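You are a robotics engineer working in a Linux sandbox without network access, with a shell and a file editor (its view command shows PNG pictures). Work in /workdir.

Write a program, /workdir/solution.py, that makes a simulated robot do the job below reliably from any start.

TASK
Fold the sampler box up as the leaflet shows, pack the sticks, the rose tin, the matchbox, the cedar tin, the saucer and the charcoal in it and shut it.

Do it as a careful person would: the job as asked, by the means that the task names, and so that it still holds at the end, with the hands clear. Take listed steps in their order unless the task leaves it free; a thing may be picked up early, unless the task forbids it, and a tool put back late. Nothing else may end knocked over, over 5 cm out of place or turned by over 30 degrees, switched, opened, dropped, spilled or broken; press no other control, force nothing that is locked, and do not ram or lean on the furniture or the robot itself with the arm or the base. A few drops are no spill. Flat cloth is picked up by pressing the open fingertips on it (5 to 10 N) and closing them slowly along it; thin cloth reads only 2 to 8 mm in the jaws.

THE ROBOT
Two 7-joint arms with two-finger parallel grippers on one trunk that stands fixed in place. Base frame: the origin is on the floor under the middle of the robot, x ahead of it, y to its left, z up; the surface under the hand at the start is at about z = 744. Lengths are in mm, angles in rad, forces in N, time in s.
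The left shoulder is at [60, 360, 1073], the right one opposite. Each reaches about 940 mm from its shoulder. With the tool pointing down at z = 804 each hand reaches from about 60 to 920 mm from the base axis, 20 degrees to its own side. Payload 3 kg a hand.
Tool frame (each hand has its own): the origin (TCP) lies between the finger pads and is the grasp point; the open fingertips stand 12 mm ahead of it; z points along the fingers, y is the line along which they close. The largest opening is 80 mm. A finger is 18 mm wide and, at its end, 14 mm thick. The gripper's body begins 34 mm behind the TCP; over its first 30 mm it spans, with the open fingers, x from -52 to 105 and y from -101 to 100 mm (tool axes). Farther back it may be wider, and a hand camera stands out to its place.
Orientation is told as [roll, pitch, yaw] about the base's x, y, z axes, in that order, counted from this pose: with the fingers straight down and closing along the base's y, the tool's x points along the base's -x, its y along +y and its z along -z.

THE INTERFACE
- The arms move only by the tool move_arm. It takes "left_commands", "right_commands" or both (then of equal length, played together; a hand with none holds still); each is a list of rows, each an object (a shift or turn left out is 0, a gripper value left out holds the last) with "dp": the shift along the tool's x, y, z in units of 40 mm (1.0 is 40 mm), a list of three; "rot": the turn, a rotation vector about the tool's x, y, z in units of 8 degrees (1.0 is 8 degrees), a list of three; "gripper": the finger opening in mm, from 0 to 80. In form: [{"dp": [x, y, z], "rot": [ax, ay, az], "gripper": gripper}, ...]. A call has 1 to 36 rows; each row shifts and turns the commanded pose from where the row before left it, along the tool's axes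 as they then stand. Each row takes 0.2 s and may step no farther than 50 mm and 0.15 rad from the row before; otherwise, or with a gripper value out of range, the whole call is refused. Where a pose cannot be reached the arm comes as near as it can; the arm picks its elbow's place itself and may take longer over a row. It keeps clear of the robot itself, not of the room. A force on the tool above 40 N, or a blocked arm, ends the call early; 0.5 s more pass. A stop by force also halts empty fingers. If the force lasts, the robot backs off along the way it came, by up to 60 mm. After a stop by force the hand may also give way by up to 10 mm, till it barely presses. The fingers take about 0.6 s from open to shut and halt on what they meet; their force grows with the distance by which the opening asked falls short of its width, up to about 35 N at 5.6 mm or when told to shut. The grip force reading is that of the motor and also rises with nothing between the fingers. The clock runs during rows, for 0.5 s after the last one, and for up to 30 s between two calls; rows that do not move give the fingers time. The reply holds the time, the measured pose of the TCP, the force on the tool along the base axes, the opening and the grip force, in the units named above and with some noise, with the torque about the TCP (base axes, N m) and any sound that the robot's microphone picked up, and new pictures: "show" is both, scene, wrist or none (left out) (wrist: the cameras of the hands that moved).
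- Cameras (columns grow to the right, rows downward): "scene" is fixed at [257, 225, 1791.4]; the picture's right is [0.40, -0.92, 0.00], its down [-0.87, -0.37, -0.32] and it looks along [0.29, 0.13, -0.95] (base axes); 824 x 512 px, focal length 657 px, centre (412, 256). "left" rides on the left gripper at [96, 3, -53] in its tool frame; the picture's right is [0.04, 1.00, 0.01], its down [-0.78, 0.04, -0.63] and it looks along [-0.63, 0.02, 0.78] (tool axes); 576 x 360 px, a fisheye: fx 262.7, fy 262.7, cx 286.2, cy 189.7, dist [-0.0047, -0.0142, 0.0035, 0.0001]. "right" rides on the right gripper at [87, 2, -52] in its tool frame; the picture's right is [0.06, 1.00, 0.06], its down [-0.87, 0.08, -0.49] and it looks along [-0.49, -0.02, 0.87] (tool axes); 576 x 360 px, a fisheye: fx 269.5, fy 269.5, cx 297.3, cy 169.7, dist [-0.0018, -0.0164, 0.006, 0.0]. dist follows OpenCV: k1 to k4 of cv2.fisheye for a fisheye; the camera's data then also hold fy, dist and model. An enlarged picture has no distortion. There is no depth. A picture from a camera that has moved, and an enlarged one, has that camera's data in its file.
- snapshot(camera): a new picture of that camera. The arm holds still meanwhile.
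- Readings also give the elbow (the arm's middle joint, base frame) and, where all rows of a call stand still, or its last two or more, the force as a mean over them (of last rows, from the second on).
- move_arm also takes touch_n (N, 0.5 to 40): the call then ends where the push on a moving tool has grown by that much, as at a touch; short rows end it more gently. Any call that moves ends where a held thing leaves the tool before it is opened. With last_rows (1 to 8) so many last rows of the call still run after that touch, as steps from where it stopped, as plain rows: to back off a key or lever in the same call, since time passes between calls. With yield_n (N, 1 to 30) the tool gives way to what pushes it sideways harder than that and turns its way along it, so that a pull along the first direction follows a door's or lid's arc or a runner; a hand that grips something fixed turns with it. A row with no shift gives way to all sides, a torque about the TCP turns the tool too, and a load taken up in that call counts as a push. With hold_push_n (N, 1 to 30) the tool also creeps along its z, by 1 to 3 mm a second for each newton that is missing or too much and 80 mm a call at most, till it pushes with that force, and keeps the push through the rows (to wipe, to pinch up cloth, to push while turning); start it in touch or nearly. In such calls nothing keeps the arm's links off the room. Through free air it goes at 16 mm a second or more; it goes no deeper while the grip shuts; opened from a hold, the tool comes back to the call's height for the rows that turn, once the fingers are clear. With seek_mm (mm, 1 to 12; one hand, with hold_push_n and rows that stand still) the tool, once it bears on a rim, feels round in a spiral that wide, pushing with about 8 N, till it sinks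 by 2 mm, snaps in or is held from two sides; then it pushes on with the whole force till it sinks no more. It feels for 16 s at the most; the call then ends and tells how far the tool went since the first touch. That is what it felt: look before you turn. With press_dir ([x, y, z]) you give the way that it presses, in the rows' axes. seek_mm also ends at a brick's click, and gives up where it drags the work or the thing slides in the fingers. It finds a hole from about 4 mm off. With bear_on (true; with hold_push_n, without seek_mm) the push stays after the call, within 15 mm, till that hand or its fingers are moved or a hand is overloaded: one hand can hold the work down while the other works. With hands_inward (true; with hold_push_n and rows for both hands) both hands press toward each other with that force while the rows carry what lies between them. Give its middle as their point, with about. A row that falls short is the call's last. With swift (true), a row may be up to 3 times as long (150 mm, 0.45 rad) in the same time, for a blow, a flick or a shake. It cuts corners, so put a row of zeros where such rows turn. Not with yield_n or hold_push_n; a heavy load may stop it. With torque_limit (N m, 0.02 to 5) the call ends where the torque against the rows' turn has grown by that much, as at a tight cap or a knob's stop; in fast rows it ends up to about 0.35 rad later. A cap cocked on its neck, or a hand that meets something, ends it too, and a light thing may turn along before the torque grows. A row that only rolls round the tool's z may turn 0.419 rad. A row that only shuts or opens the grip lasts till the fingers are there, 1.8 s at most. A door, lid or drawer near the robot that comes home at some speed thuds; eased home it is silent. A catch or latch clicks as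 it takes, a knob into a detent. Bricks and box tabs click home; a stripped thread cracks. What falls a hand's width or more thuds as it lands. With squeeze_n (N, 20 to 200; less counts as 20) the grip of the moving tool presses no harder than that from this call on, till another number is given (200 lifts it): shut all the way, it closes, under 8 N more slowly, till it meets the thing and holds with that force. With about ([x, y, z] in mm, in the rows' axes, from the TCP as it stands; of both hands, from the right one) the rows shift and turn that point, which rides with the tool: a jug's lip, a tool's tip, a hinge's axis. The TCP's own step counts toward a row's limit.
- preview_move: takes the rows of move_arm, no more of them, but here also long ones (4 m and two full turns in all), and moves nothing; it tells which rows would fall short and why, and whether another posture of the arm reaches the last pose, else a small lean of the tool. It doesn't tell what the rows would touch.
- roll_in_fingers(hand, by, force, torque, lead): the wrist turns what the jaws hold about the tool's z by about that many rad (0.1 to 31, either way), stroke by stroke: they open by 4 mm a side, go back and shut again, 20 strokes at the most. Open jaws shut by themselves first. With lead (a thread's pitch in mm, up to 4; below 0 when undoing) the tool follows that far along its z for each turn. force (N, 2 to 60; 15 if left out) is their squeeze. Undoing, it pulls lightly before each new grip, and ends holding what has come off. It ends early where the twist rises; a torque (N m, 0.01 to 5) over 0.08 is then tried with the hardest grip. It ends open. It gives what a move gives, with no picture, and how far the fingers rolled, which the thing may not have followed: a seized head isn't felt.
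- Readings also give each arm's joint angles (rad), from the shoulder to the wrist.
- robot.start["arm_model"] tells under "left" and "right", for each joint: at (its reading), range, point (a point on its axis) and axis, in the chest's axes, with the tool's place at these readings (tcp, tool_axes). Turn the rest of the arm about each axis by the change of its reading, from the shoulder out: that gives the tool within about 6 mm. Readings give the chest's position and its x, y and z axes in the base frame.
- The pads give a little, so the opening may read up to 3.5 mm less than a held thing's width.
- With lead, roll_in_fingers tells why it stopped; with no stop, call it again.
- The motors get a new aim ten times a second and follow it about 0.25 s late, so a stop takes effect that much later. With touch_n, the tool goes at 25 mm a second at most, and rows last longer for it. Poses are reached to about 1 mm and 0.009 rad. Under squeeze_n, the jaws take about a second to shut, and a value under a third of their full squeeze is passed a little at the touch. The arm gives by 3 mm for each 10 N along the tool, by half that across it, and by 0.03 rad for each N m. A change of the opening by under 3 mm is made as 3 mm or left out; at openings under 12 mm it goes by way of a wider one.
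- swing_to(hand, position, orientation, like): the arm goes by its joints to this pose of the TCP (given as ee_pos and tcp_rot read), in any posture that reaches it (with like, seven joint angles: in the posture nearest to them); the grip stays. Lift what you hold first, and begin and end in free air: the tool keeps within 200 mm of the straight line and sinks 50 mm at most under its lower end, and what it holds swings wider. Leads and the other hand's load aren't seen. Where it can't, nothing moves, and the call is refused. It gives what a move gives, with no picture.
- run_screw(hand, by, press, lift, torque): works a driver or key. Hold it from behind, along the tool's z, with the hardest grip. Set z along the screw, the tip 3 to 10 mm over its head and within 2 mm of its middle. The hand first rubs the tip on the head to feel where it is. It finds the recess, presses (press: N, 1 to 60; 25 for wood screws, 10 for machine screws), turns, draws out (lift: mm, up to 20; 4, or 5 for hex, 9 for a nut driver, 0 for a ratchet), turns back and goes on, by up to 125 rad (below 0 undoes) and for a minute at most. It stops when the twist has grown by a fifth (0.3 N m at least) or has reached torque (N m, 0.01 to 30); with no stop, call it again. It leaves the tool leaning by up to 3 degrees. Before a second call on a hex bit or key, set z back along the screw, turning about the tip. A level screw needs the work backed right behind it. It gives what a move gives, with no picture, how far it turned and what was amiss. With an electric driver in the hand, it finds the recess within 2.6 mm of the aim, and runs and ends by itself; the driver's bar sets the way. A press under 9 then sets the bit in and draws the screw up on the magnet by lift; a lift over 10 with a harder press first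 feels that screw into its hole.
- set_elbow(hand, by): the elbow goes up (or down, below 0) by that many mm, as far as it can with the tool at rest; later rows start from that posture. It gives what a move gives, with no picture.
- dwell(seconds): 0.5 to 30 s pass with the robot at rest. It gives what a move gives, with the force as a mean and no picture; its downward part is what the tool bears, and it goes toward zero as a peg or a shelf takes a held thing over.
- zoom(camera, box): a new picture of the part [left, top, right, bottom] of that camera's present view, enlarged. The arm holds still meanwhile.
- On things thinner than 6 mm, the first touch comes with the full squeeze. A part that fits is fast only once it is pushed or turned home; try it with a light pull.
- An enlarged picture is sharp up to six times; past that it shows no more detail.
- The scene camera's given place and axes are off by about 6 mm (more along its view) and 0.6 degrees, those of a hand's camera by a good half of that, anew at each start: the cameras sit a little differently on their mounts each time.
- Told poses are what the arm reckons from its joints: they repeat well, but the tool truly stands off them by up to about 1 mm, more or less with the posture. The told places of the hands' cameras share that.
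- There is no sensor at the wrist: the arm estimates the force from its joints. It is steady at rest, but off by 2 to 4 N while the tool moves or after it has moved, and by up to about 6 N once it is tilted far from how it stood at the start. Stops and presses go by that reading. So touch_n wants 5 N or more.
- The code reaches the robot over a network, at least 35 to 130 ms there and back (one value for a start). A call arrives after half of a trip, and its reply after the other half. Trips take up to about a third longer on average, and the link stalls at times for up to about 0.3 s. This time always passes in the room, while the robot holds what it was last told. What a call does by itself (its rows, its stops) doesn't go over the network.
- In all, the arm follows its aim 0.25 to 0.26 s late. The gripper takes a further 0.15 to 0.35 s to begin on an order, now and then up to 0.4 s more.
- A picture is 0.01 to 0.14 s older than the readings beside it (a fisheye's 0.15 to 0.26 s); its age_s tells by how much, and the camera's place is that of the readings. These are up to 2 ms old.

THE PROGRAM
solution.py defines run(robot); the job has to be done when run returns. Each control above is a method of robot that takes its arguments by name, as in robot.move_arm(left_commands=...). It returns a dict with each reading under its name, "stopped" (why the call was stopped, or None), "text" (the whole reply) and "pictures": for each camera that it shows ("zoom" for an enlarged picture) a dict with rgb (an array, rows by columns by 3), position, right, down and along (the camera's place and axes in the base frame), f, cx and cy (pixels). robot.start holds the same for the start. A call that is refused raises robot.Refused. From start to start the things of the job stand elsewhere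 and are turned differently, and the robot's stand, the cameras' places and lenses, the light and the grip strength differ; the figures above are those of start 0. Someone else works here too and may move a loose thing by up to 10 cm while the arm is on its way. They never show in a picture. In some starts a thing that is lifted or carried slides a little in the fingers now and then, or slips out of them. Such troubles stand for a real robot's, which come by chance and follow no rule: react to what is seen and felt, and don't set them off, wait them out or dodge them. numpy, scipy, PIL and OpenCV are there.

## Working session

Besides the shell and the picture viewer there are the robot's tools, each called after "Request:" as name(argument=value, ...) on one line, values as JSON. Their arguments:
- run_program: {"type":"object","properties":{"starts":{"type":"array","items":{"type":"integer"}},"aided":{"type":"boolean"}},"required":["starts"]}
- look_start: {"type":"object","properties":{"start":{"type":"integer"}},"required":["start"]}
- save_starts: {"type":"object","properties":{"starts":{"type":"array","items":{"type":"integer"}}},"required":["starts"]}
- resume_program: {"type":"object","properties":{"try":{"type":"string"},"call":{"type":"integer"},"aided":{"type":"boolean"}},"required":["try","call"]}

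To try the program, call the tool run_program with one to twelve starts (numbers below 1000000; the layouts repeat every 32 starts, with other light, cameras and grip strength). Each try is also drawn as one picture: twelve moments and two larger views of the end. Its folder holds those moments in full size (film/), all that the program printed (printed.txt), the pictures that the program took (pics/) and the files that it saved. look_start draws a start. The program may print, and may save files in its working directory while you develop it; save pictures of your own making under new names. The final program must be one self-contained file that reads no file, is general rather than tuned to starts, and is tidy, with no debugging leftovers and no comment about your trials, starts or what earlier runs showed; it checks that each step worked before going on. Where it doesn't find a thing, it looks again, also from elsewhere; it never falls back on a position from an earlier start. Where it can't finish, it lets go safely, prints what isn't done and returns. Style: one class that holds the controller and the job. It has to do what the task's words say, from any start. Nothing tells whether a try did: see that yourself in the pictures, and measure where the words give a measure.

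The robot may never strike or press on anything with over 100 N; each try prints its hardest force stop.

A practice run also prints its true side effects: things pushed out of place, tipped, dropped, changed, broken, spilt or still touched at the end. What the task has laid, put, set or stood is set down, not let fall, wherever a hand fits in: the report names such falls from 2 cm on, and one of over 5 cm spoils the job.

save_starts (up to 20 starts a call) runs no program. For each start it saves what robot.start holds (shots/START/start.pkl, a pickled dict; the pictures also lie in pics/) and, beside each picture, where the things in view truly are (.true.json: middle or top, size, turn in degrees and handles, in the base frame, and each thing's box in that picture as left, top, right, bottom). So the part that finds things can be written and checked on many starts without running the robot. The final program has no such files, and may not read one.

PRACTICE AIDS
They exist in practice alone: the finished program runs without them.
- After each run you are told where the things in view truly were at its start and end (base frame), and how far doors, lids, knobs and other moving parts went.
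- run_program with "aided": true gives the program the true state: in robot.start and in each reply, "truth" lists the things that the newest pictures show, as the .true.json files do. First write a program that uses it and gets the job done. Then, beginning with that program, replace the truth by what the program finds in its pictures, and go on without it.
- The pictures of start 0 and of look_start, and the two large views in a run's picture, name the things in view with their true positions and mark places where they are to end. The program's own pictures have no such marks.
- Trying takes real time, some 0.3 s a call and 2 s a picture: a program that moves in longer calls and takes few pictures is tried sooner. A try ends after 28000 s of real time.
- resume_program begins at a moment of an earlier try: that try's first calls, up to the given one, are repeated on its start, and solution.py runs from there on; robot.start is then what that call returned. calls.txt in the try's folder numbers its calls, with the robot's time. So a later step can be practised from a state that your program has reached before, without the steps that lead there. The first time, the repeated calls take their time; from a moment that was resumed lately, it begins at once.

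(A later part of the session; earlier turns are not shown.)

```bash
cd /workdir && cat src/a_model.py src/e_job.py src/h_main.py
```

```text
"""Folds the sampler box, packs it and shuts it.

Lengths are in mm and angles in degrees, joint angles aside. The box frame has its origin on the
table under the middle of the box's floor, X across the table away from the robot, Y toward the
lid and Z up. "Near" and "far" name the two sides as the robot sees them.
"""
import math
from contextlib import suppress
from functools import partial
from itertools import islice

import cv2
import numpy as np
from scipy.optimize import minimize
from scipy.spatial.transform import Rotation

HANDS = ('left', 'right')
OTHER = {'left': 'right', 'right': 'left'}
DOWN = np.diag([-1.0, 1.0, -1.0])       # tool axes at roll = pitch = yaw = 0
TIP = 12.0                              # fingertips ahead of the TCP
CARD = 3.0                              # thickness of the card
TABLE_DEPTH = 520.0                     # from the table's edge to the wall behind it
TABLE_END = 410.0                       # from the leaflet's right end to the wall on the right
LEAFLET_FOOT = 316.0                    # from the table's edge to the leaflet, which leans back
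LEAFLET_SLOPE = 0.65


# ---------------------------------------------------------------------------------------------
# Geometry
# ---------------------------------------------------------------------------------------------

def vec(*values):
    return np.array(values, float)


def cos(degrees):
    return math.cos(math.radians(degrees))


def sin(degrees):
    return math.sin(math.radians(degrees))


def turn(axis, degrees):
    """Rotation matrix about a unit axis."""
    x, y, z = axis
    c, s = cos(degrees), sin(degrees)
    k = 1 - c
    return np.array([[c + x * x * k, x * y * k - z * s, x * z * k + y * s],
                     [y * x * k + z * s, c + y * y * k, y * z * k - x * s],
                     [z * x * k - y * s, z * y * k + x * s, c + z * z * k]])


def rx(degrees):
    return turn((1, 0, 0), degrees)


def ry(degrees):
    return turn((0, 1, 0), degrees)


def rz(degrees):
    return turn((0, 0, 1), degrees)


def rotvec(matrix):
    return Rotation.from_matrix(matrix).as_rotvec()


def rotation(vector):
    return Rotation.from_rotvec(vector).as_matrix()


def wrap(degrees, period=360):
    return (degrees + period / 2) % period - period / 2


def prism(outline, bottom, top):
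    """Half spaces (normal, offset) of a convex prism; the first is its top."""
    points = np.array(outline, float)
    planes = [(0, 0, 1, top), (0, 0, -1, -bottom)]
    for a, b in zip(points, np.roll(points, -1, 0)):
        normal = vec(b[1] - a[1], a[0] - b[0]) / np.linalg.norm(b - a)
        normal *= np.sign(normal @ (a - points.mean(0)))
        planes.append((*normal, 0, normal @ a))
    return np.array(planes)


def block(x0, x1, y0, y1, z0, z1):
    return prism([(x0, y0), (x1, y0), (x1, y1), (x0, y1)], z0, z1)


def placed(planes, position, axes):
    normals = planes[:, :3] @ axes.T
    return np.c_[normals, planes[:, 3] + normals @ position]


def least_gap(points, solids):
    """About how near the points come to the solids; below zero where one is inside."""
    return min((planes[:, :3] @ points.T - planes[:, 3:]).max(0).min() for planes in solids)


def cast(origin, rays, solids):
    """For each ray, the first solid that it meets (-1 for none) and the face through which."""
    first = np.full(len(rays), -1)
    face = np.zeros(len(rays), int)
    depth = np.full(len(rays), np.inf)
    for index, planes in enumerate(solids):
        slope = planes[:, :3] @ rays.T + 1e-12
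        reach = (planes[:, 3] - planes[:, :3] @ origin)[:, None] / slope
        entries = np.where(slope < 0, reach, -np.inf)
        entry = entries.max(0)
        hit = (entry < np.where(slope > 0, reach, np.inf).min(0)) & (entry > 0) & (entry < depth)
        first[hit], face[hit], depth[hit] = index, entries[:, hit].argmax(0), entry[hit]
    return first, face


# ---------------------------------------------------------------------------------------------
# The blank
# ---------------------------------------------------------------------------------------------

def both_sides(half):
    return half + [(-x, y) for x, y in reversed(half)]


def cut_pattern():
    """name: (parent, a point on the hinge, the way outward from it, outline), parents first."""
    panels = {
        'floor': (None, (0, 0), (0, 1), both_sides([(86.5, -86.5), (86.5, 86.5)])),
        'front wall': ('floor', (0, -86.5), (0, -1), both_sides([(87.8, -135.6), (87.8, -86.5)])),
        'wall top': ('front wall', (0, -135.6), (0, -1), both_sides([(83.7, -142.5), (83.7, -135.6)])),
        'inner wall': ('wall top', (0, -142.5), (0, -1), both_sides([(80.8, -190), (83.7, -142.5)])),
        'back wall': ('floor', (0, 86.5), (0, 1), both_sides([(86.5, 86.5), (86.5, 135.5)])),
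        'lid': ('back wall', (0, 135.5), (0, 1), both_sides([(82.2, 135.5), (82.2, 299)])),
        'flap': ('lid', (0, 299), (0, 1), both_sides([(77.5, 299), (65.7, 339.5)])),
    }
    for side, sign in (('near', -1), ('far', 1)):
        for name, parent, hinge, outward, outline in (
                ('side', 'floor', (86.5, 0), (1, 0), [(86.5, -83.2), (135.5, -83.2), (135.5, 83.2), (86.5, 83.2)]),
                ('front ear', side + ' side', (0, -83.2), (0, -1),
                 [(89.6, -83.2), (133.5, -83.2), (133.5, -123.5), (123.5, -143.5), (89.6, -143.5)]),
                ('back ear', side + ' side', (0, 83.2), (0, 1),
                 [(89.6, 83.2), (133.5, 83.2), (133.5, 120), (123.5, 140), (89.6, 140)]),
                ('wing', 'lid', (82.2, 0), (1, 0),
                 [(82.2, 142), (90.3, 143.5), (98.4, 149), (106.8, 158.5), (115, 171), (123, 186.5),
                  (123, 276.2), (82.2, 292)])):
            panels[f'{side} {name}'] = (parent, (sign * hinge[0], hinge[1]), (sign * outward[0], outward[1]),
                                        [(sign * x, y) for x, y in outline])
    return panels


PANELS = cut_pattern()
HINGES = list(PANELS)[1:]
SLOTS = [[(sign * 29.5, -82.4), (sign * 66, -82.4), (sign * 66, -77.9), (sign * 29.5, -77.9)] for sign in (-1, 1)]
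TABS = [[(sign * 30, -190), (sign * 65.3, -190), (sign * 63.5, -193), (sign * 32, -193)] for sign in (-1, 1)]
# Pieces as a camera sees them: (panel, outline, bottom, top, whether the top face is white).
PIECES = ([(name, panel[3], 0, CARD, True) for name, panel in PANELS.items()]
          + [('inner wall', tab, 0, CARD, True) for tab in TABS]
          + [('floor', slot, CARD, CARD + 0.05, False) for slot in SLOTS])
PIECE_SOLIDS = [prism(*piece[1:4]) for piece in PIECES]


def panel_frames(box):
    """Where each panel is in the base frame, for a box state as flat_box gives it."""
    frames = {'floor': (vec(box['x'], box['y'], box['z'] + box['lift']), rz(box['yaw']) @ rx(box['pitch']) @ ry(box['roll']))}
    for name in HINGES:
        parent, hinge, outward, _ = PANELS[name]
        position, axes = frames[parent]
        pivot = vec(*hinge, CARD / 2)
        fold = turn((outward[1], -outward[0], 0), box[name])
        frames[name] = position + axes @ (pivot - fold @ pivot), axes @ fold
    return frames


def edge_samples(spacing=5.0):
    """Points along all cut edges of the flat blank, with their directions and their pieces."""
    points, directions, pieces = [], [], []
    for index, (_, outline, bottom, top, white) in enumerate(PIECES):
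        for z in (top, bottom) if white else (top,):
            corners = np.array([(x, y, z) for x, y in outline])
            for a, b in zip(corners, np.roll(corners, -1, 0)):
                count = int(np.linalg.norm(b - a) / spacing)
                points += [a + (b - a) * (k + 0.5) / count for k in range(count)]
                directions += [(b - a) / np.linalg.norm(b - a)] * count
                pieces += [index] * count
    return np.array(points), np.array(directions), np.array(pieces)


EDGE_POINTS, EDGE_DIRECTIONS, EDGE_PIECES = edge_samples()


def edges_at(box, chosen=slice(None)):
    """The chosen edge samples and their directions in the base frame."""
    frames = panel_frames(box)
    position = np.array([frames[piece[0]][0] for piece in PIECES])[EDGE_PIECES[chosen]]
    axes = np.array([frames[piece[0]][1] for piece in PIECES])[EDGE_PIECES[chosen]]
    return (position + np.einsum('nij,nj->ni', axes, EDGE_POINTS[chosen]),
            np.einsum('nij,nj->ni', axes, EDGE_DIRECTIONS[chosen]))


def on_lid(wall, lid, along, out):
    """A point near the lid's middle line, in the box frame, where back wall and lid have these slopes."""
    return (15, 86.5 + 49 * cos(wall) + along * cos(lid) + out * sin(lid),
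            1.5 + 49 * sin(wall) + along * sin(lid) - out * cos(lid))


def flat_box(x, y, z, yaw):
    return dict(x=x, y=y, z=z, yaw=yaw, **dict.fromkeys(['lift', 'pitch', 'roll', *HINGES], 0.0))


# ---------------------------------------------------------------------------------------------
# The job
# ---------------------------------------------------------------------------------------------

# Ways of the fingers round an ear. The longer a crease is held, the less it springs back.
BACK_EAR_WAY = [(116, 123), (70, 119), (52, 105), (45, 82), (52, 68), *[(62, 59)] * 8, (45, 82), (45, 120)]
FRONT_EAR_WAY = [(116, 123), (70, 119), (52, 105), (45, 82), (52, 68), *[(60, 59)] * 3, (45, 82), (45, 120)]
LEANING_EAR_WAY = [(136, 122), (86, 118), (61, 100), (59, 78), (61, 100), (76, 135)]


class Setback(Exception):
    """A move or a step did not go as it should."""


class BoxJob:
    """Moves the two arms, keeps track of the box and the things, and does the job."""

    def __init__(self, robot):
        self.robot = robot
        self.reading = robot.start
        self.arms = {hand: arm_of(robot.start, hand) for hand in HANDS}
        self.aim = {hand: self.measured(hand) for hand in HANDS}
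        self.jaws = {hand: 80.0 for hand in HANDS}
        self.errors = {name: np.zeros(6) for name in (*HANDS, 'scene')}
        self.palettes = {name: [vec(0, 0.03), vec(0.12, 0.28)] for name in self.errors}
        self.holds = dict.fromkeys(HANDS)       # per hand: what it holds, and the TCP's height when it took it
        self.box = None
        self.edge = None                        # a point on the table's edge, and the yaw across the table
        self.leaflet = None                     # its right end, along that edge
        self.station = None                     # the box's place of work, along that edge
        self.things = {}
        self.packed = []

    # ----- Moving -----------------------------------------------------------------------------

    def measured(self, hand):
        axes = Rotation.from_euler('xyz', self.reading[hand + '_tcp_rot']).as_matrix() @ DOWN
        return vec(*self.reading[hand + '_ee_pos']), axes

    def joints(self, hand):
        return vec(*self.reading[hand + '_joint angles'])

    def opening(self, hand):
        return self.reading[hand + '_grip_width']

    def force(self, hand):
        return vec(*self.reading[hand + '_wrist_force'])

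    def to_base(self, point):
        return vec(self.box['x'], self.box['y'], self.box['z']) + rz(self.box['yaw']) @ vec(*point)

    def to_box(self, point):
        return rz(-self.box['yaw']) @ (point - self.to_base((0, 0, 0)))

    def pose(self, point, turned, at=(0, 0, TIP), grip=None):
        """The pose that puts the tool's point `at` on a point of the box frame.

        `turned` is the turn, in the box's axes, from fingers down and closing along Y.
        """
        axes = rz(self.box['yaw']) @ turned @ DOWN
        return self.to_base(point) - axes @ vec(*at), axes, grip

    def move(self, left=(), right=(), stride=40, twist=8, hold=0, **options):
        """Leads one hand or both through their poses, in rows of at most `stride` and `twist`."""
        ways = {hand: way for hand, way in zip(HANDS, (left, right)) if way}
        tracks = {hand: [(*self.aim[hand], self.jaws[hand])] for hand in ways}
        for goals in zip(*ways.values()):
            count = max(steps_between(tracks[hand][-1], goal, stride, twist) for hand, goal in zip(ways, goals))
            for hand, goal in zip(ways, goals):
                last = tracks[hand][-1]
                widen = 0 if goal[2] is None else goal[2] - last[2]
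                tracks[hand] += [(*between(last, goal, k / count), last[2] + widen * k / count)
                                 for k in range(1, count + 1)]
        moving = [hand for hand, track in tracks.items() if any((row[0] != track[0][0]).any() for row in track)]
        if 'right' in moving:
            self.keep_off_wall(tracks['right'])
        for track in tracks.values():
            track += track[-1:] * hold
        while len(track) > 1:
            rows = {}
            for hand, track in tracks.items():
                rows[hand + '_commands'] = [
                    dict(dp=(a[1].T @ (b[0] - a[0]) / 40).tolist(), rot=(np.degrees(rotvec(a[1].T @ b[1])) / 8).tolist(),
                         gripper=float(np.clip(b[2], 0, 80))) for a, b in zip(track, track[1:37])]
                del track[:len(rows[hand + '_commands'])]
                self.aim[hand], self.jaws[hand] = track[0][:2], track[0][2]
            self.reading = self.robot.move_arm(**rows, **options)
            stopped = self.reading['stopped']
            short = [hand for hand in moving if self.fell_short(hand)]
            for hand in ways if stopped else short:
                self.aim[hand] = self.measured(hand)
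            if stopped and 'left the tool' in stopped:
                if any(self.holds[hand] and self.opening(hand) < 1.2 or self.carries(hand) for hand in ways):
                    raise Setback('something slipped out of the fingers')
                return self.move(**{hand: way[-1:] for hand, way in ways.items()},
                                 stride=stride, twist=twist, hold=hold, **options)
            if stopped and 'touch_n' in options:
                break
            if stopped or short:
                raise Setback(stopped or f'the {short[0]} hand fell short')
        return self.reading

    def keep_off_wall(self, poses):
        """Raises the right elbow first, where following the poses would swing it out to the wall."""
        arm = self.arms['right']
        for _ in range(4):
            postures = [self.joints('right')[None]]
            for pose in poses[2::3] + poses[-1:]:
                postures.append(solve(arm, postures[-1], pose, 3)[0])
            room = off_wall(arm, np.vstack(postures), 3)
            if room.min() > min(0, room[0] - 0.05):
                return
            self.reading = self.robot.set_elbow(hand='right', by=20)
        raise Setback('the right elbow would meet the wall')

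    def carries(self, hand):
        return bool(self.holds[hand]) and self.holds[hand][0] in THINGS

    def fell_short(self, hand):
        miss = np.linalg.norm(self.measured(hand)[0] - self.aim[hand][0])
        return hand + ' hand out of reach' in self.reading['text'] or miss > 4 + np.linalg.norm(self.force(hand)) / 2

    def go(self, hand, *poses, **options):
        return self.move(**{hand: poses}, **options)

    def shifted(self, hand, shift):
        """The hand's aim, shifted along the box's axes."""
        return self.aim[hand][0] + rz(self.box['yaw']) @ vec(*shift), self.aim[hand][1], None

    def grip(self, hand, opening, hold=2, **options):
        self.jaws[hand] = opening
        self.go(hand, self.shifted(hand, (0, 0, 0)), hold=hold, **options)
        return self.opening(hand)

    def touch(self, hand, pose, force=8, stride=4):
        """Goes toward the pose, slowly; tells whether the hand met something on the way."""
        return bool(self.go(hand, pose, stride=stride, touch_n=force)['stopped'])

    def close_on(self, hand, name, width, most=None, squeeze=200):
        found = self.grip(hand, 0, squeeze_n=squeeze)
        if not max(width - 5, width / 2) < found < (most or 1.1 * width + 2.5):
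            raise Setback(f'the {name} is not between the fingers')
        self.holds[hand] = name, self.measured(hand)[0][2]

    def pinch(self, hand, name, width, pose, *later):
        """Takes a wall of the box between the fingers, unless they hold it already."""
        if self.holds[hand]:
            return
        self.travel(hand, backed(pose, 45), pose, *later, height=100)
        self.go(hand, backed(pose, 35, width + 24), hold=1)
        if self.touch(hand, pose, 12, 5):
            raise Setback(f'the fingers struck the {name}')
        self.close_on(hand, name, width)

    def release(self, hand, widen=25):
        self.holds[hand] = None
        self.grip(hand, min(self.opening(hand) + widen, 80), hold=1, squeeze_n=200)

    def travel(self, hand, *poses, beside=None, height=140):
        """Brings the hand above the first pose, in a posture from which it can follow them all.

        `beside` is a pose that the other hand is to take meanwhile.
        """
        lifted = raised(self.aim[hand], max(self.box['z'] + height - self.aim[hand][0][2], 0))
        if np.linalg.norm(self.in_open(lifted)[0] - self.aim[hand][0]) > 5:
            self.go(hand, lifted, self.in_open(lifted))
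        route = self.route(poses, height)
        for posture, _ in self.postures(hand, route, beside)[:12]:
            try:
                self.reading = self.robot.swing_to(
                    hand=hand, position=route[0][0].tolist(), like=posture.tolist(),
                    orientation=Rotation.from_matrix(route[0][1] @ DOWN).as_euler('xyz').tolist())
            except self.robot.Refused:
                continue
            self.aim[hand] = route[0][:2]
            if self.reading['stopped'] or self.fell_short(hand):
                self.aim[hand] = self.measured(hand)
                raise Setback(f'the {hand} arm was stopped on its way')
            if np.linalg.norm(route[1][0] - route[0][0]) > 1:
                self.go(hand, route[1])
            return
        raise Setback(f'the {hand} arm has no posture for the next move')

    def postures(self, hand, route, beside=None):
        other = balls(self.arms[OTHER[hand]], self.joints(OTHER[hand])[None], beside)
        return good_postures(self.arms[hand], self.joints(hand), route, other)

    def route(self, poses, height):
        above = raised(poses[0], max(self.box['z'] + height - poses[0][0][2], 0))
        return [self.in_open(above), above, *poses]

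    def in_open(self, pose):
        """The nearest pose at that height where the hand may turn without meeting the leaflet or a wall."""
        if self.leaflet is None:
            return raised(pose, 0)
        depth, along, height = self.on_table(pose[0])
        depth = min(depth, LEAFLET_FOOT - 115 + LEAFLET_SLOPE * height, TABLE_DEPTH - 140)
        return self.table_point(depth, max(along, self.leaflet - TABLE_END + 140), height), pose[1], None

    def walls(self):
        """The wall behind the table, the wall at its right end, and the leaflet."""
        walls = [[(-1, 0, 0, -TABLE_DEPTH)], [(0, 1, 0, self.leaflet - TABLE_END)],
                 [(-0.84, 0, 0.84 * LEAFLET_SLOPE, -0.84 * LEAFLET_FOOT), (0, -1, 0, -self.leaflet), (0, 0, 1, 270)]]
        return [placed(wall + vec(0, 0, 0, 6), self.edge[0], rz(self.edge[1])) for wall in walls]

    def ease(self, hand, poses):
        """How comfortably the arm can follow the poses: 1 is ample, 0 is not at all."""
        room = least_gap(np.vstack([pose[0] + BODY_POINTS @ pose[1].T for pose in poses]), self.walls())
        if room < 0 or min(spare_reach(self.arms[hand], pose) for pose in poses) < 5:
            return 0
        postures = good_postures(self.arms[hand], self.joints(hand), self.route(poses, 110))
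        return min(max((worst for _, worst in postures[:3]), default=0), room / 15)

    def park(self, hand):
        place = vec(380, 540 if hand == 'left' else -300, self.box['z'] + 250)
        wall = self.arms[hand]['wall']
        pose = self.within_reach(hand, (place + wall[:3] * max(0, 200 + wall[3] - wall[:3] @ place), DOWN, None))
        if np.linalg.norm(self.aim[hand][0] - pose[0]) > 10:
            self.travel(hand, pose)

    def within_reach(self, hand, pose):
        """A pose in free air, brought nearer to the shoulder or farther from it as need be."""
        position, axes, grip = pose
        away = (position - self.arms[hand]['point'][0]) * (1, 1, 0)
        position = position + away * max(0, 380 / np.linalg.norm(away) - 1)
        while spare_reach(self.arms[hand], (position, axes)) < 30:
            position = position - 5 * away / np.linalg.norm(away)
        return position, axes, grip

    def lean_to_reach(self, hand, pose_at, least=0, most=45):
        """The smallest lean with which pose_at(lean) is in reach."""
        return next((lean for lean in range(least, most) if spare_reach(self.arms[hand], pose_at(lean)) > 14), most)

    # ----- Looking ----------------------------------------------------------------------------

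    def view(self, name, picture=None):
        """A picture, with what is needed to fit the box to it."""
        picture = picture or self.robot.snapshot(camera=name)['pictures'][name]
        blockers = [solid for hand in HANDS for solid in hand_solids(self.measured(hand), self.opening(hand))]
        blockers += [thing_solid(self.things[packed], 3) for packed in self.packed if self.box['back wall'] < 60]
        self.palettes[name] = palette_of(corrected(picture, self.errors[name]), self.box, blockers, self.palettes[name])
        return dict(picture, name=name, blockers=blockers, palette=self.palettes[name],
                    materials=materials(picture['rgb'], self.palettes[name]),
                    brightness=picture['rgb'][..., 1:].mean(2, dtype=np.float32))

    def look(self, *hands, expect=None, widely=False):
        """Measures the box anew. `expect` holds guesses for the hinges that have just been moved."""
        self.box.update(expect or {})
        views = [self.view(hand) for hand in hands]
        box, share = self.measure(views, [name for name in HINGES if name in (expect or {})])
        if widely or share < 0.4:
            other, other_share = self.measure(views, HINGES, (30, 15, 8, 4))
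            if other_share > share + (-0.05 if widely else 0.15):
                box, share = other, other_share
        self.box = box
        return share

    def measure(self, views, hinges, shifts=()):
        """The box state that fits the views, if these hinges may stand anyhow; shifts are the steps of a search for its place."""
        turns = [(name, range(-180, 180, 12)) for name in hinges]
        trials = [] if shifts else turns
        for shift in shifts:
            trials += [(name, shift * unit * np.arange(-3, 4)) for name, unit in (('x', 1), ('y', 1), ('yaw', 0.3))] * 2
            trials += turns if shift < 20 else []
        slack = dict(x=8, y=8, yaw=4, **{name: 15 if name in hinges else 2 for name in HINGES})
        box, _, share = fit_box(views, search_box(self.cameras(views), self.box, trials), slack, self.errors)
        return box, share

    def cameras(self, views):
        return [corrected(view, self.errors[view['name']]) for view in views]

    def require(self, name, low, high=180):
        if not low <= self.box[name] <= high:
            raise Setback(f'the {name} stands at {self.box[name]:.0f} degrees')

    def review(self):
        """Looks at the whole box from above, without counting on what was known of it."""
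        for _ in range(2):
            before = self.to_base((0, 0, 0))
            for hand, y, yaw in (('left', 230, -90), ('right', -110, 90)):
                self.travel(hand, self.within_reach(hand, self.pose((-20, y, 270), rz(yaw))), height=270)
            self.move(*[[raised(self.aim[hand], 0, 80)] for hand in HANDS], hold=1)
            if self.look(*HANDS, widely=True) > 0.45 and np.linalg.norm(self.to_box(before)) < 30:
                return

    def on_table(self, points):
        """Points of the base frame as depth behind the table's edge, way along it to the left, and height."""
        return (points - self.edge[0]) @ rz(self.edge[1])

    def table_point(self, depth, along, height=0):
        return self.edge[0] + rz(self.edge[1]) @ vec(depth, along, height)

    def from_edge(self, point=(0, 0, 0)):
        """How far a point of the box frame lies behind the table's edge."""
        return self.on_table(self.to_base(point))[0]

    def locate_blank(self):
        pictures = self.robot.start['pictures']
        for shift in (150, 150, 0):
            score, self.box = max((find_blank(picture, 742) for picture in pictures.values()), key=lambda found: found[0])
            if score > 0.33:
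                views = [self.view(name, pictures[name]) for name in HANDS]
                self.box = fit_box(views, self.box, dict(x=30, y=30, z=6, yaw=3), self.errors, reaches=(45, 30, 20, 12, 8))[0]
                return
            self.move(*[[(self.aim[hand][0] + vec(0, sign * shift, 0), self.aim[hand][1], None)]
                        for hand, sign in zip(HANDS, (1, 0))])
            pictures = {name: self.robot.snapshot(camera=name)['pictures'][name] for name in self.errors}
        raise Setback('the blank is nowhere to be seen')

    def survey(self):
        """Finds the blank, the table's height and edge, and how the hands' cameras really sit."""
        self.locate_blank()
        views = []
        for x, yaw, height in ((-70, 0, 150), (0, 90, 180), (10, 180, 150), (0, 90, 100)):
            for hand, y, sign in (('left', 200, -1), ('right', -130, 1)):
                self.travel(hand, self.within_reach(hand, self.pose((x, y, height), rz(sign * yaw))), height=100)
            self.reading = self.robot.dwell(seconds=0.5)
            views += [self.view(hand) for hand in HANDS]
        cameras = dict.fromkeys(HANDS, vec(4, 4, 4, 0.5, 0.5, 0.5))
        self.box = fit_box(views, self.box, dict(x=10, y=10, z=8, yaw=2), self.errors, cameras, (25, 14, 8, 4, 2))[0]
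        self.go('left', self.pose((30, 200, 14), rz(-90), grip=0))
        if not self.touch('left', self.pose((30, 200, -8), rz(-90)), 7, 0.8):
            raise Setback('the table is not felt where it is seen')
        self.box['z'] = self.measured('left')[0][2] - TIP - CARD
        self.go('left', self.pose((30, 200, 100), rz(-90)))
        self.box, self.errors, share = fit_box(views, self.box, dict(x=5, y=5, yaw=1), self.errors, cameras)
        support, *self.edge = find_table_edge(self.cameras(views[2:6]), self.box)
        if share < 0.5 or support < 20:
            raise Setback('the blank or the edge of the table is not seen well enough')
        self.leaflet = find_leaflet(self.cameras(views), self.edge)
        self.arms['right']['wall'], = self.walls()[1]
        self.station = self.on_table(self.to_base((0, 0, 0)))[1]
        self.station += self.toward_middle(50)

    def toward_middle(self, most):
        """A shift along the table's edge that brings the place of work nearer to the middle between the arms."""
        return -float(np.clip(self.table_point(95, self.station)[1] - 100, 0, most))


    # ----- The whole job ----------------------------------------------------------------------

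    def let_go(self):
        """Sets down what the hands hold and lifts them clear."""
        for hand in sorted(HANDS, key=lambda hand: bool(self.holds[hand])):
            if self.holds[hand]:
                height = self.aim[hand][0][2] - self.holds[hand][1]
                if height > 1 and self.opening(hand) > 1.2:
                    self.touch(hand, raised(self.aim[hand], -height), 7, 2)
                self.release(hand, 6 if self.carries(hand) else 40)
            if self.box and self.aim[hand][0][2] < self.box['z'] + 200:
                self.go(hand, backed(self.aim[hand], 45), stride=8)

    def attempt(self, name, step, tries=5):
        """Does a step; after a setback it lets go, looks at the box afresh and tries again."""
        for count in range(tries):
            try:
                if count:
                    self.let_go()
                if count and self.leaflet is not None:
                    self.review()
                step()
                return True
            except (Setback, self.robot.Refused) as setback:
                self.report(name, setback)
        return False

    def report(self, name, setback):
        print(f'{name}: {setback}')

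    def steps(self):
        return {
            'find the blank': self.survey,
            'clear space': self.clear_space,
            'raise the near side': self.raise_near_side,
            'raise the far side': self.raise_far_side,
            'fold the front ears': self.fold_front_ears,
            'roll the front wall': self.roll_front_wall,
            'lock the front wall': self.lock_front_wall,
            'fold the back ears': self.fold_back_ears,
            'raise the back wall': self.raise_back_wall,
            'lay the lid flat': self.lay_lid_flat,
            'fold the far wing': partial(self.stand_up, 'far wing', True),
            'fold the near wing': partial(self.stand_up, 'near wing', True),
            'fold the flap': partial(self.stand_up, 'flap', False),
            'set the box ready': self.set_for_packing,
            **{f'pack the {name}': partial(self.pack, name) for name in THINGS},
            'shut the lid': self.shut_lid,
        }

    def work(self):
        steps = self.steps()
        for name in list(steps):
            if not self.attempt(name, steps[name]):
                print('Not done: ' + ', '.join(steps) + '.')
                with suppress(Setback, self.robot.Refused):
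                    self.let_go()
                return
            del steps[name]


def run(robot):
    BoxJob(robot).work()
```

```bash
cd /workdir && cat src/f_fold.py
```

```text
    # ----- Folding ----------------------------------------------------------------------------

    def near_hold(self, angle, pitch=0, rise=0):
        """The right hand on the near side, which stands at `angle`; pitch lifts the lid's end."""
        foot = vec(0, -191, 0)
        point = vec(-86.5 - 40 * cos(angle), -20, 1.5 + 40 * sin(angle))
        return self.pose(foot + rx(pitch) @ (point - foot) + vec(0, 0, rise),
                         rx(pitch) @ ry(angle - 90) @ rz(90), (0, 0, 0))

    def far_hold(self, angle=90, pitch=0, rise=0):
        """The left hand on the far side; a pitch below zero lifts the front end."""
        foot = vec(0, 86.5, 0)
        point = vec(86.5 + 40 * cos(angle), 65, 1.5 + 40 * sin(angle))
        return self.pose(foot + rx(pitch) @ (point - foot) + vec(0, 0, rise),
                         rx(pitch) @ ry(90 - angle) @ rx(-12) @ rz(-90), (0, 0, 0))

    def front_hold(self, pitch=0, rise=0):
        """The right hand on the finished front wall; pitch lifts the lid's end."""
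        foot = vec(0, -88, 0)
        return self.pose(foot + rx(pitch) @ (vec(0, -83.2, 26) - foot) + vec(0, 0, rise), rx(pitch) @ rz(180))

    def best_place(self, tasks):
        """Where the box should lie for the arms to follow tasks(), a list of hands with their poses."""
        now, best = self.box, (0, None)
        depths = sorted((55, 75, 95, 120, 145, 170, 190), key=lambda depth: abs(depth - 95) + 2 * abs(depth - self.from_edge()))
        for skew in (0, -8, -16, -24):
            for depth in depths:
                x, y, _ = self.table_point(depth, self.station)
                self.box = dict(now, x=x, y=y, yaw=self.edge[1] + skew)
                if best[0] < 0.6 and self.on_table(edges_at(self.box)[0])[:, 0].max() < LEAFLET_FOOT - 15:
                    ease = min(self.ease(hand, poses) for hand, poses in tasks())
                    best = max(best, (ease, self.box), key=lambda entry: entry[0])
        self.box = now
        if best[1] is None:
            raise Setback('there is no place for the box that both arms reach')
        return best[1]

    def overhang_place(self):
        """The nearest place, by drawing only, at which the near side stands out over the table's edge."""
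        front, rear = self.from_edge((0, -167, 0)), self.from_edge((0, 320, 0))
        share = (167 - 20) / 487
        skew = self.box['yaw'] - self.edge[1]
        for _ in range(3):
            goal = (116 - 9 * abs(math.tan(math.radians(skew)))) * cos(skew)
            if self.from_edge((0, -20, 0)) < goal + 3:
                return None
            if front < goal:
                ends = front, front + (goal - front) / share
            else:
                ends = (goal - share * min(rear, goal)) / (1 - share), min(rear, goal)
            skew = math.degrees(math.asin((ends[0] - ends[1]) / 487))
        yaw = self.edge[1] + skew
        x, y, _ = self.to_base((0, -167, 0)) + rz(self.edge[1])[:, 0] * (ends[0] - front) + 167 * rz(yaw)[:, 1]
        return dict(x=x, y=y, yaw=yaw)

    def draw_to_edge(self):
        """Draws the blank by its two ends till a finger can get under the near side."""
        def pusher(hand, gap, z, lean):
            if hand == 'left':
                return self.pose((76.5 + gap, 319, z), ry(-lean), (9, 0, TIP), 0)
            return self.pose((84 + gap, -167, z), ry(-lean) @ rz(180), (-9, 0, TIP), 0)

        for _ in range(3):
            goal = self.overhang_place()
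            if goal is None:
                return
            lean = {hand: self.lean_to_reach(hand, lambda lean: pusher(hand, 5, 0, lean), least)
                    for hand, least in zip(HANDS, (3, 26))}
            for hand in HANDS:
                self.travel(hand, pusher(hand, 5, 60, lean[hand]), pusher(hand, 5, 0, lean[hand]), pusher(hand, -70, 0, lean[hand]))
            for gap, z, stride in ((5, 15, 20), (5, 0.4, 3), (0, 0.4, 3)):
                self.move(*[[pusher(hand, gap, z, lean[hand])] for hand in HANDS], stride=stride)
            self.box.update(goal)
            self.move(*[[pusher(hand, 0, 0.4, lean[hand])] for hand in HANDS], stride=5, hold=1)
            self.move(*[[pusher(hand, 4, 8, lean[hand]), pusher(hand, 4, 110, lean[hand])] for hand in HANDS], hold=1)
            self.look(*HANDS)
        raise Setback('the blank does not come to the edge of the table')

    def raise_near_side(self):
        """Lifts the near side from below, creases it and takes it in the right hand."""
        def holder(z):
            return self.pose((45, 68, z), rx(-15) @ rz(-90), grip=70)

        def lifter(x, z, lean=20, y=-20):
            return self.pose((x, y, z), ry(-lean) @ rz(90), (0, 30, TIP), 60)

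        def over():
            return [lifter(-86.5 - 40 * cos(a) + 2.5 * sin(a), 1.5 + 38 * sin(a) + 2.5 * cos(a)) for a in (88, 105, 118, 130)]

        if self.box['near side'] > 55:
            return
        self.draw_to_edge()
        arc = [lifter(-79.2 - 49 * cos(a), -9 + 49 * sin(a) - a / 10) for a in (0, 8, 16, 24, 32, 40, 50, 60, 70)]
        self.travel('left', holder(70), holder(-4))
        self.go('left', holder(12), stride=25)
        self.travel('right', lifter(-142, 60, y=-90), lifter(-142, 10), lifter(-142, -9), arc[-1], over()[-1], self.near_hold(66))
        self.go('right', lifter(-142, 10), stride=25)
        self.move([holder(-5)], [lifter(-142, -9)], stride=1.5, hold=1)
        self.go('right', *arc, stride=8, hold=1)
        self.look(*HANDS, expect={'near side': 65})
        self.require('near side', 45)
        self.go('right', *over(), stride=6, hold=1)
        self.look(*HANDS, expect={'near side': 128})
        self.require('near side', 112)
        self.go('right', self.near_hold(68), stride=10)
        self.close_on('right', 'near side', CARD)
        self.go('left', holder(30), self.pose((60, 200, 130), rx(-15) @ rz(-90)))

    def raise_far_side(self):
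        """Tilts the far side off the table, hooks it up, creases it and takes it in the left hand."""
        def hook(x, z, lean):
            return self.pose((x, 50, z), ry(lean) @ rx(-8) @ rz(-90), (0, 40, TIP), 80)

        def over():
            return [hook(86.5 + 40 * cos(a) - 2.5 * sin(a), 1.5 + 40 * sin(a) + 2.5 * cos(a), 10) for a in (105, 118, 130)]

        def stroke():
            return [hook(143, 70, 16), hook(143, 3, 16), hook(114, 16, -9), over()[-1], self.far_hold()]

        if self.box['far side'] > 55:
            return
        self.pinch('right', 'near side', CARD, self.near_hold(self.box['near side']), self.near_hold(76))
        self.box = self.best_place(lambda: [('left', stroke()), ('right', [self.near_hold(66, 6, 4), self.near_hold(76)])])
        self.go('right', self.near_hold(70, rise=1), self.near_hold(70), stride=8, twist=2, hold=1)
        self.look(*HANDS, expect={'near side': 70})
        self.travel('left', *stroke())
        self.go('right', self.near_hold(66, 6, 4), hold=2)
        x, _, z = self.tilted_point('far side', (135.5, 50, 0), pitch=6, lift=22)
        if z < 17:
            raise Setback('the blank slid in the fingers')
        self.go('left', hook(x + 7, 16, 16), stride=15)
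        self.go('left', hook(x + 7, 3, 16), hook(x - 7, 3, 16), stride=4)
        self.move([hook(126, 3, 8), hook(124, 3, 0), hook(120, 10, -5), hook(114, 16, -9)],
                  [self.near_hold(72, 3, 2)] + [self.near_hold(76)] * 3, stride=8)
        self.move([hook(102, 26, 0), hook(86, 32, 10)], [self.near_hold(73), self.near_hold(70)], stride=8, hold=1)
        self.look(*HANDS, expect={'far side': 84})
        self.require('far side', 55)
        self.go('left', *over(), stride=6, hold=1)
        self.look(*HANDS, expect={'far side': 128})
        self.require('far side', 112)
        self.go('left', self.far_hold(85), stride=15)
        self.close_on('left', 'far side', CARD)
        self.release('right')
        self.go('right', backed(self.aim['right'], 40), self.pose((-60, -130, 110), rz(90)))

    def tilted_point(self, panel, point, **guess):
        """Where a point of the blank is, in the box frame, while the right hand tilts it."""
        slack = dict(x=8, y=8, yaw=4, lift=10, pitch=4, roll=4)
        box = fit_box([self.view(hand) for hand in HANDS], dict(self.box, **guess), slack, self.errors)[0]
        position, axes = panel_frames(box)[panel]
        return self.to_box(position + axes @ point)

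    def shift_blank(self, *strokes):
        """Takes the blank by its far side to a place where the right hand can make these strokes."""
        self.pinch('left', 'far side', CARD, self.far_hold(self.box['far side']), self.far_hold())
        self.box = self.best_place(lambda: [('left', [self.far_hold()])] + [('right', stroke()) for stroke in strokes])
        self.go('left', self.far_hold(), self.far_hold(rise=-2), stride=8, twist=3, hold=1)
        self.look(*HANDS, expect={'near side': 62, 'far side': 90})

    def ear_stroke(self, hand, sign, way=BACK_EAR_WAY, height=20):
        """Poses with which the shut fingers push an ear round; the way is given for the far back ear."""
        end = 1 if hand == 'left' else -1

        def pusher(x, y, z):
            def leaning(lean):
                return self.pose((sign * x, end * y, z), ry(-lean) @ rx(-15 * end) @ rz(-90 * end), grip=0)
            return leaning(self.lean_to_reach(hand, leaning, most=15))

        return [pusher(*way[0], 80), *[pusher(x, y, height) for x, y in way], pusher(*way[-1], 80)]

    def sweep_ear(self, hand, stroke):
        self.travel(hand, *stroke, height=90)
        self.go(hand, raised(stroke[0], -15, 0), hold=2)
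        self.go(hand, stroke[1], stride=20)
        self.go(hand, *stroke[2:], stride=12, hold=1)

    def fold_front_ears(self):
        """Turns both front ears in; the near one less, as its side still leans out."""
        def near():
            return self.ear_stroke('right', -1, LEANING_EAR_WAY, 28)

        def far():
            return self.ear_stroke('right', 1, FRONT_EAR_WAY)

        for name, stroke, least, rest in (('near front ear', near, 42, 62), ('far front ear', far, 70, 82)):
            if self.box[name] < least:
                self.shift_blank(stroke)
                self.sweep_ear('right', stroke())
                self.look(*HANDS, expect={name: rest})
                self.require(name, least)

    def roll_front_wall(self):
        """Raises the front wall and rolls the inner wall over both ears, leaving the jaws astride it."""
        def lifter(y, z):
            return self.pose((20, y, z), rx(15) @ rz(90), (-9, 0, TIP), 10)

        def roller(x, y, z, lean):
            return self.pose((x, y, z), ry(-lean) @ rz(90), (-9, -40, TIP), 80)

        def turner(yaw, lean):
            return self.pose((0, -62, 35), rz(yaw - 90) @ ry(lean) @ rz(90), (0, -47, TIP))

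        def fork(z, opening):
            return self.pose((0, -66, z), rz(180), (0, -opening / 2, TIP), opening)

        def turning():
            return [turner(yaw, 15) for yaw in range(90, 166, 15)] + [turner(180, 0)]

        def stroke():
            return [lifter(-200, 70), lifter(-200, 6), lifter(-60, 72), roller(-46, -58, 65, 24), roller(-7, -54, 35, 0),
                    *turning(), fork(20, 24)]

        self.shift_blank(stroke)
        self.travel('right', *stroke(), height=90)
        self.move([self.far_hold(83, pitch=-4.5)], [lifter(-200, 70)])
        self.go('right', lifter(-200, 15), stride=15)
        self.go('right', lifter(-200, 6), lifter(-185, 6), stride=4)
        self.move([self.far_hold(83, rise=-2)], [lifter(-180, 12)], stride=4)
        self.go('right', *[lifter(*point) for point in ((-176, 25), (-168, 40), (-157, 50), (-135, 64), (-110, 76), (-90, 84))],
                stride=10)
        self.go('left', self.far_hold(rise=-2), hold=1)
        self.look(*HANDS, expect={'front wall': 80, 'wall top': 16, 'inner wall': 6, 'near front ear': 86, 'far front ear': 89})
        self.require('front wall', 55)
        self.go('right', lifter(-75, 82), lifter(-60, 72), stride=10)
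        self.jaws['right'] = 80
        self.go('right', roller(-46, -58, 70, 0), roller(-46, -58, 68, 12), roller(-46, -58, 65, 24), stride=10)
        self.go('right', roller(-10, -58, 65, 22), stride=8)
        self.go('right', roller(-7, -50, 54, 12), roller(-7, -52, 44, 4), roller(-7, -54, 35, 0), stride=4, hold=1)
        self.go('right', *turning(), hold=1)
        self.look(*HANDS, expect={'front wall': 90, 'wall top': 97, 'inner wall': 33, 'near side': 90})
        self.require('front wall', 78)
        self.release('left')
        self.go('right', *[fork(35, opening) for opening in range(75, 23, -5)], fork(20, 24), stride=3)
        self.go('left', self.far_hold(rise=60), self.pose((20, 170, 120), rx(-12) @ rz(-90)))

    def lock_front_wall(self):
        """Squeezes the doubled wall together and presses it down, so that its tabs click into their slots.

        The tabs scrape over the floor, which takes several squeezes.
        """
        def astride(z, y=-83, grip=None):
            return self.pose((0, y, z), rz(180), grip=grip)

        def squeeze():
            for _ in range(8):
                if self.grip('right', 0, hold=0) < 10.5:
                    return
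                self.grip('right', self.opening('right') + 8, hold=0)
            raise Setback('the inner wall does not go down')

        for _ in range(3):
            self.go('right', astride(18, -81), stride=3)
            squeeze()
            self.look(*HANDS, expect={'wall top': 73, 'inner wall': 107})
            self.grip('right', 15, hold=0)
            self.go('right', astride(12), stride=3)
            squeeze()
            self.touch('right', astride(-6), 31, 0.8)
            clicked = 'click' in self.reading['text']
            self.grip('right', 13, hold=0)
            self.touch('right', astride(-8), 28, 0.8)
            clicked = clicked or 'click' in self.reading['text']
            self.go('right', astride(14), astride(14, grip=30), stride=3, hold=2)
            self.look(*HANDS, expect={'wall top': 88, 'inner wall': 92})
            if self.box['wall top'] + self.box['inner wall'] > (168 if clicked else 175):
                self.box.update({'wall top': 90, 'inner wall': 90, 'near front ear': 90, 'far front ear': 90})
                self.go('right', astride(80))
                self.station += self.toward_middle(90)
                return
        raise Setback('the tabs do not take')

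    def fold_back_ears(self):
        for name, sign in (('near back ear', -1), ('far back ear', 1)):
            if self.box[name] < 83:
                self.shift_tray(lambda: [('left', self.ear_stroke('left', sign))])
                self.sweep_ear('left', self.ear_stroke('left', sign))
                self.look('left', expect={name: 90})
                self.require(name, 83)

    def shift_tray(self, tasks):
        """Slides the tray to a place that suits the tasks, and holds it down there."""
        now, hold = self.box, self.front_hold()
        self.box = goal = self.best_place(lambda: tasks() + [('right', [self.front_hold(), self.front_hold(10)])])
        there = self.front_hold(), self.front_hold(10)
        self.box = now
        self.pinch('right', 'front wall', 3 * CARD, hold, *there)
        self.go('right', hold, stride=3)
        self.box = goal
        self.go('right', self.front_hold(), stride=10, twist=2)
        self.go('right', self.front_hold(rise=-5), stride=3, hold=1)
        self.look(*HANDS)

    def raise_back_wall(self):
        """Stands the back wall and the lid up to crease them, then lays the lid back on the table."""
        def lifter(y, z, lean=35):
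            return self.pose((0, y, z), rx(-lean) @ rz(-90), (-9, 0, -6), 0)

        def on_arc(angle):
            return lifter(86.5 + 250 * cos(angle), 1.5 + 250 * sin(angle))

        def stroke():
            return [lifter(365, 120), lifter(365, 62), on_arc(45), on_arc(92), lifter(74, 246, 48), lifter(101, 70, 44), lifter(330, 120),
                    self.pose((0, 330, 0), rz(-90)), self.pose((0, 147, 0), rz(-90))]

        self.shift_tray(lambda: [('left', stroke())])
        self.travel('left', *stroke())
        self.go('right', self.front_hold(10))
        self.go('left', lifter(365, 62), lifter(328, 62), stride=10)
        self.move([on_arc(16)], [self.front_hold(rise=-2)], twist=3.5)
        self.go('left', *[on_arc(angle) for angle in (25, 35, 45, 55, 65, 75, 85, 92)], stride=25)
        self.go('left', lifter(74, 246, 48), lifter(88, 170, 48), lifter(101, 70, 44), stride=15, hold=1)
        self.look(*HANDS, expect={'back wall': 88, 'lid': 14})
        self.require('back wall', 70)
        self.go('left', lifter(200, 90, 44), lifter(320, 130), self.pose((0, 300, 250), rz(-90)), stride=25)
        self.go('left', self.within_reach('left', self.pose((-30, 200, 270), rz(-20), grip=80)), hold=2)
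        self.look(*HANDS, expect={'back wall': 36, 'lid': 12})

    def lay_lid_flat(self):
        def presser(share, along=195):
            wall, lid = share * self.box['back wall'], share * (self.box['back wall'] + self.box['lid'])
            point = (0, 86.5 + 49 * cos(wall) + along * cos(lid), 3 + 49 * sin(wall) + along * sin(lid))
            return self.pose(point, rz(-90), (9, 0, TIP), 60)

        arc = [presser(share) for share in np.linspace(1.15, 0.04, 10)]
        self.travel('left', *arc, presser(0, 10), height=250)
        self.go('left', *arc, stride=15)
        self.go('left', presser(0), stride=3, hold=1)
        self.go('left', *arc[:2:-1], hold=1)
        self.look(*HANDS, expect={'back wall': 15, 'lid': -3})
        self.go('left', self.pose((0, 160, 120), rx(-10) @ rz(-90)), self.pose((0, 145, 25), rx(-10) @ rz(-90)), stride=25)
        self.go('left', self.pose((0, 147, 0), rx(-10) @ rz(-90)), stride=3, hold=2)
        self.go('left', self.pose((0, 240, 130), rz(-90)), hold=1)
        self.look('left', expect={'back wall': 4, 'lid': 3})

    def stand_up(self, name, right_over):
        """Hooks a wing or the flap up with one finger while the other holds the lid down.

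        Creased right over, it springs back to upright; else it is left leaning outward.
        """
        _, hinge, outward, _ = PANELS[name]
        hinge, outward = vec(hinge[0], hinge[1] or 228, 0), vec(*outward, 0)
        yaw = 0 if name == 'flap' else -90
        sign = round(outward @ rz(yaw)[:, 1])

        def fork(out, z, lean, opening=80, finger=-1):
            return self.pose(hinge + out * outward + vec(0, 0, z), turn(np.cross((0, 0, 1), outward), lean) @ rz(yaw),
                             (0, finger * sign * opening / 2, TIP), opening)

        def stroke():
            return [fork(-40, 110, 0), fork(-24, 70, 18), fork(-52, 35, 18), fork(-55, 3, -25, 36), fork(-25, 0, 3, 36, 1),
                    fork(8, 35, 0, 36, 1), fork(-10, 120, 0, 36, 1)]

        self.shift_tray(lambda: [('left', stroke())])
        self.travel('left', *stroke(), height=120)
        position, axes = panel_frames(self.box)['lid']
        height = self.to_box(position + axes @ (hinge + 40 * outward))[2]
        self.move([fork(-24, 100, 14)], [self.front_hold(float(np.clip(8 - height / 6, 0, 8)))], hold=1)
        self.go('left', fork(-24, 70, 18), fork(-24, 35, 18), stride=20)
        self.go('left', fork(-52, 35, 18), stride=6)
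        self.go('right', self.front_hold(rise=-8), stride=3)
        self.go('left', fork(-52, 20, 9), fork(-53, 4, 0), fork(-54, -1, -8), stride=4, hold=1)
        self.look('left', expect={name: 50, 'back wall': 0, 'lid': 0})
        closing = ((68, -15), (57, -22), (46, -25), (36, -25)) if right_over else ((68, -13), (56, -19), (48, -23))
        for opening, lean in closing:
            self.go('left', fork(-55 if right_over else -53, -3 - 14 * sin(lean), lean, opening), stride=2, twist=2)
        if right_over:
            self.go('left', fork(-56, 3, -15, 36), fork(-59, 3, -5, 36), fork(-25, -2, 3, 36, 1), stride=3, twist=4, hold=1)
            self.look('left', expect={name: 170})
            self.go('left', fork(-20, 20, 0, 36, 1), fork(8, 35, 0, 36, 1), fork(8, 70, 0, 36, 1), stroke()[-1], stride=20, hold=1)
        else:
            self.look('left', expect={name: 109})
            self.go('left', fork(-53, 4, -8), fork(-53, 120, 0), stride=20, hold=1)
        self.look('left', expect={name: 90 if right_over else 56, 'back wall': 2, 'lid': 3})
        self.require(name, 84 if right_over else 40)

    def set_for_packing(self):
        self.shift_tray(self.shutting_strokes)
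        self.go('right', self.front_hold(), stride=3)
        self.release('right')
        self.go('right', self.front_hold(rise=90), hold=1)
        self.look(*HANDS)
        self.things.clear()
```

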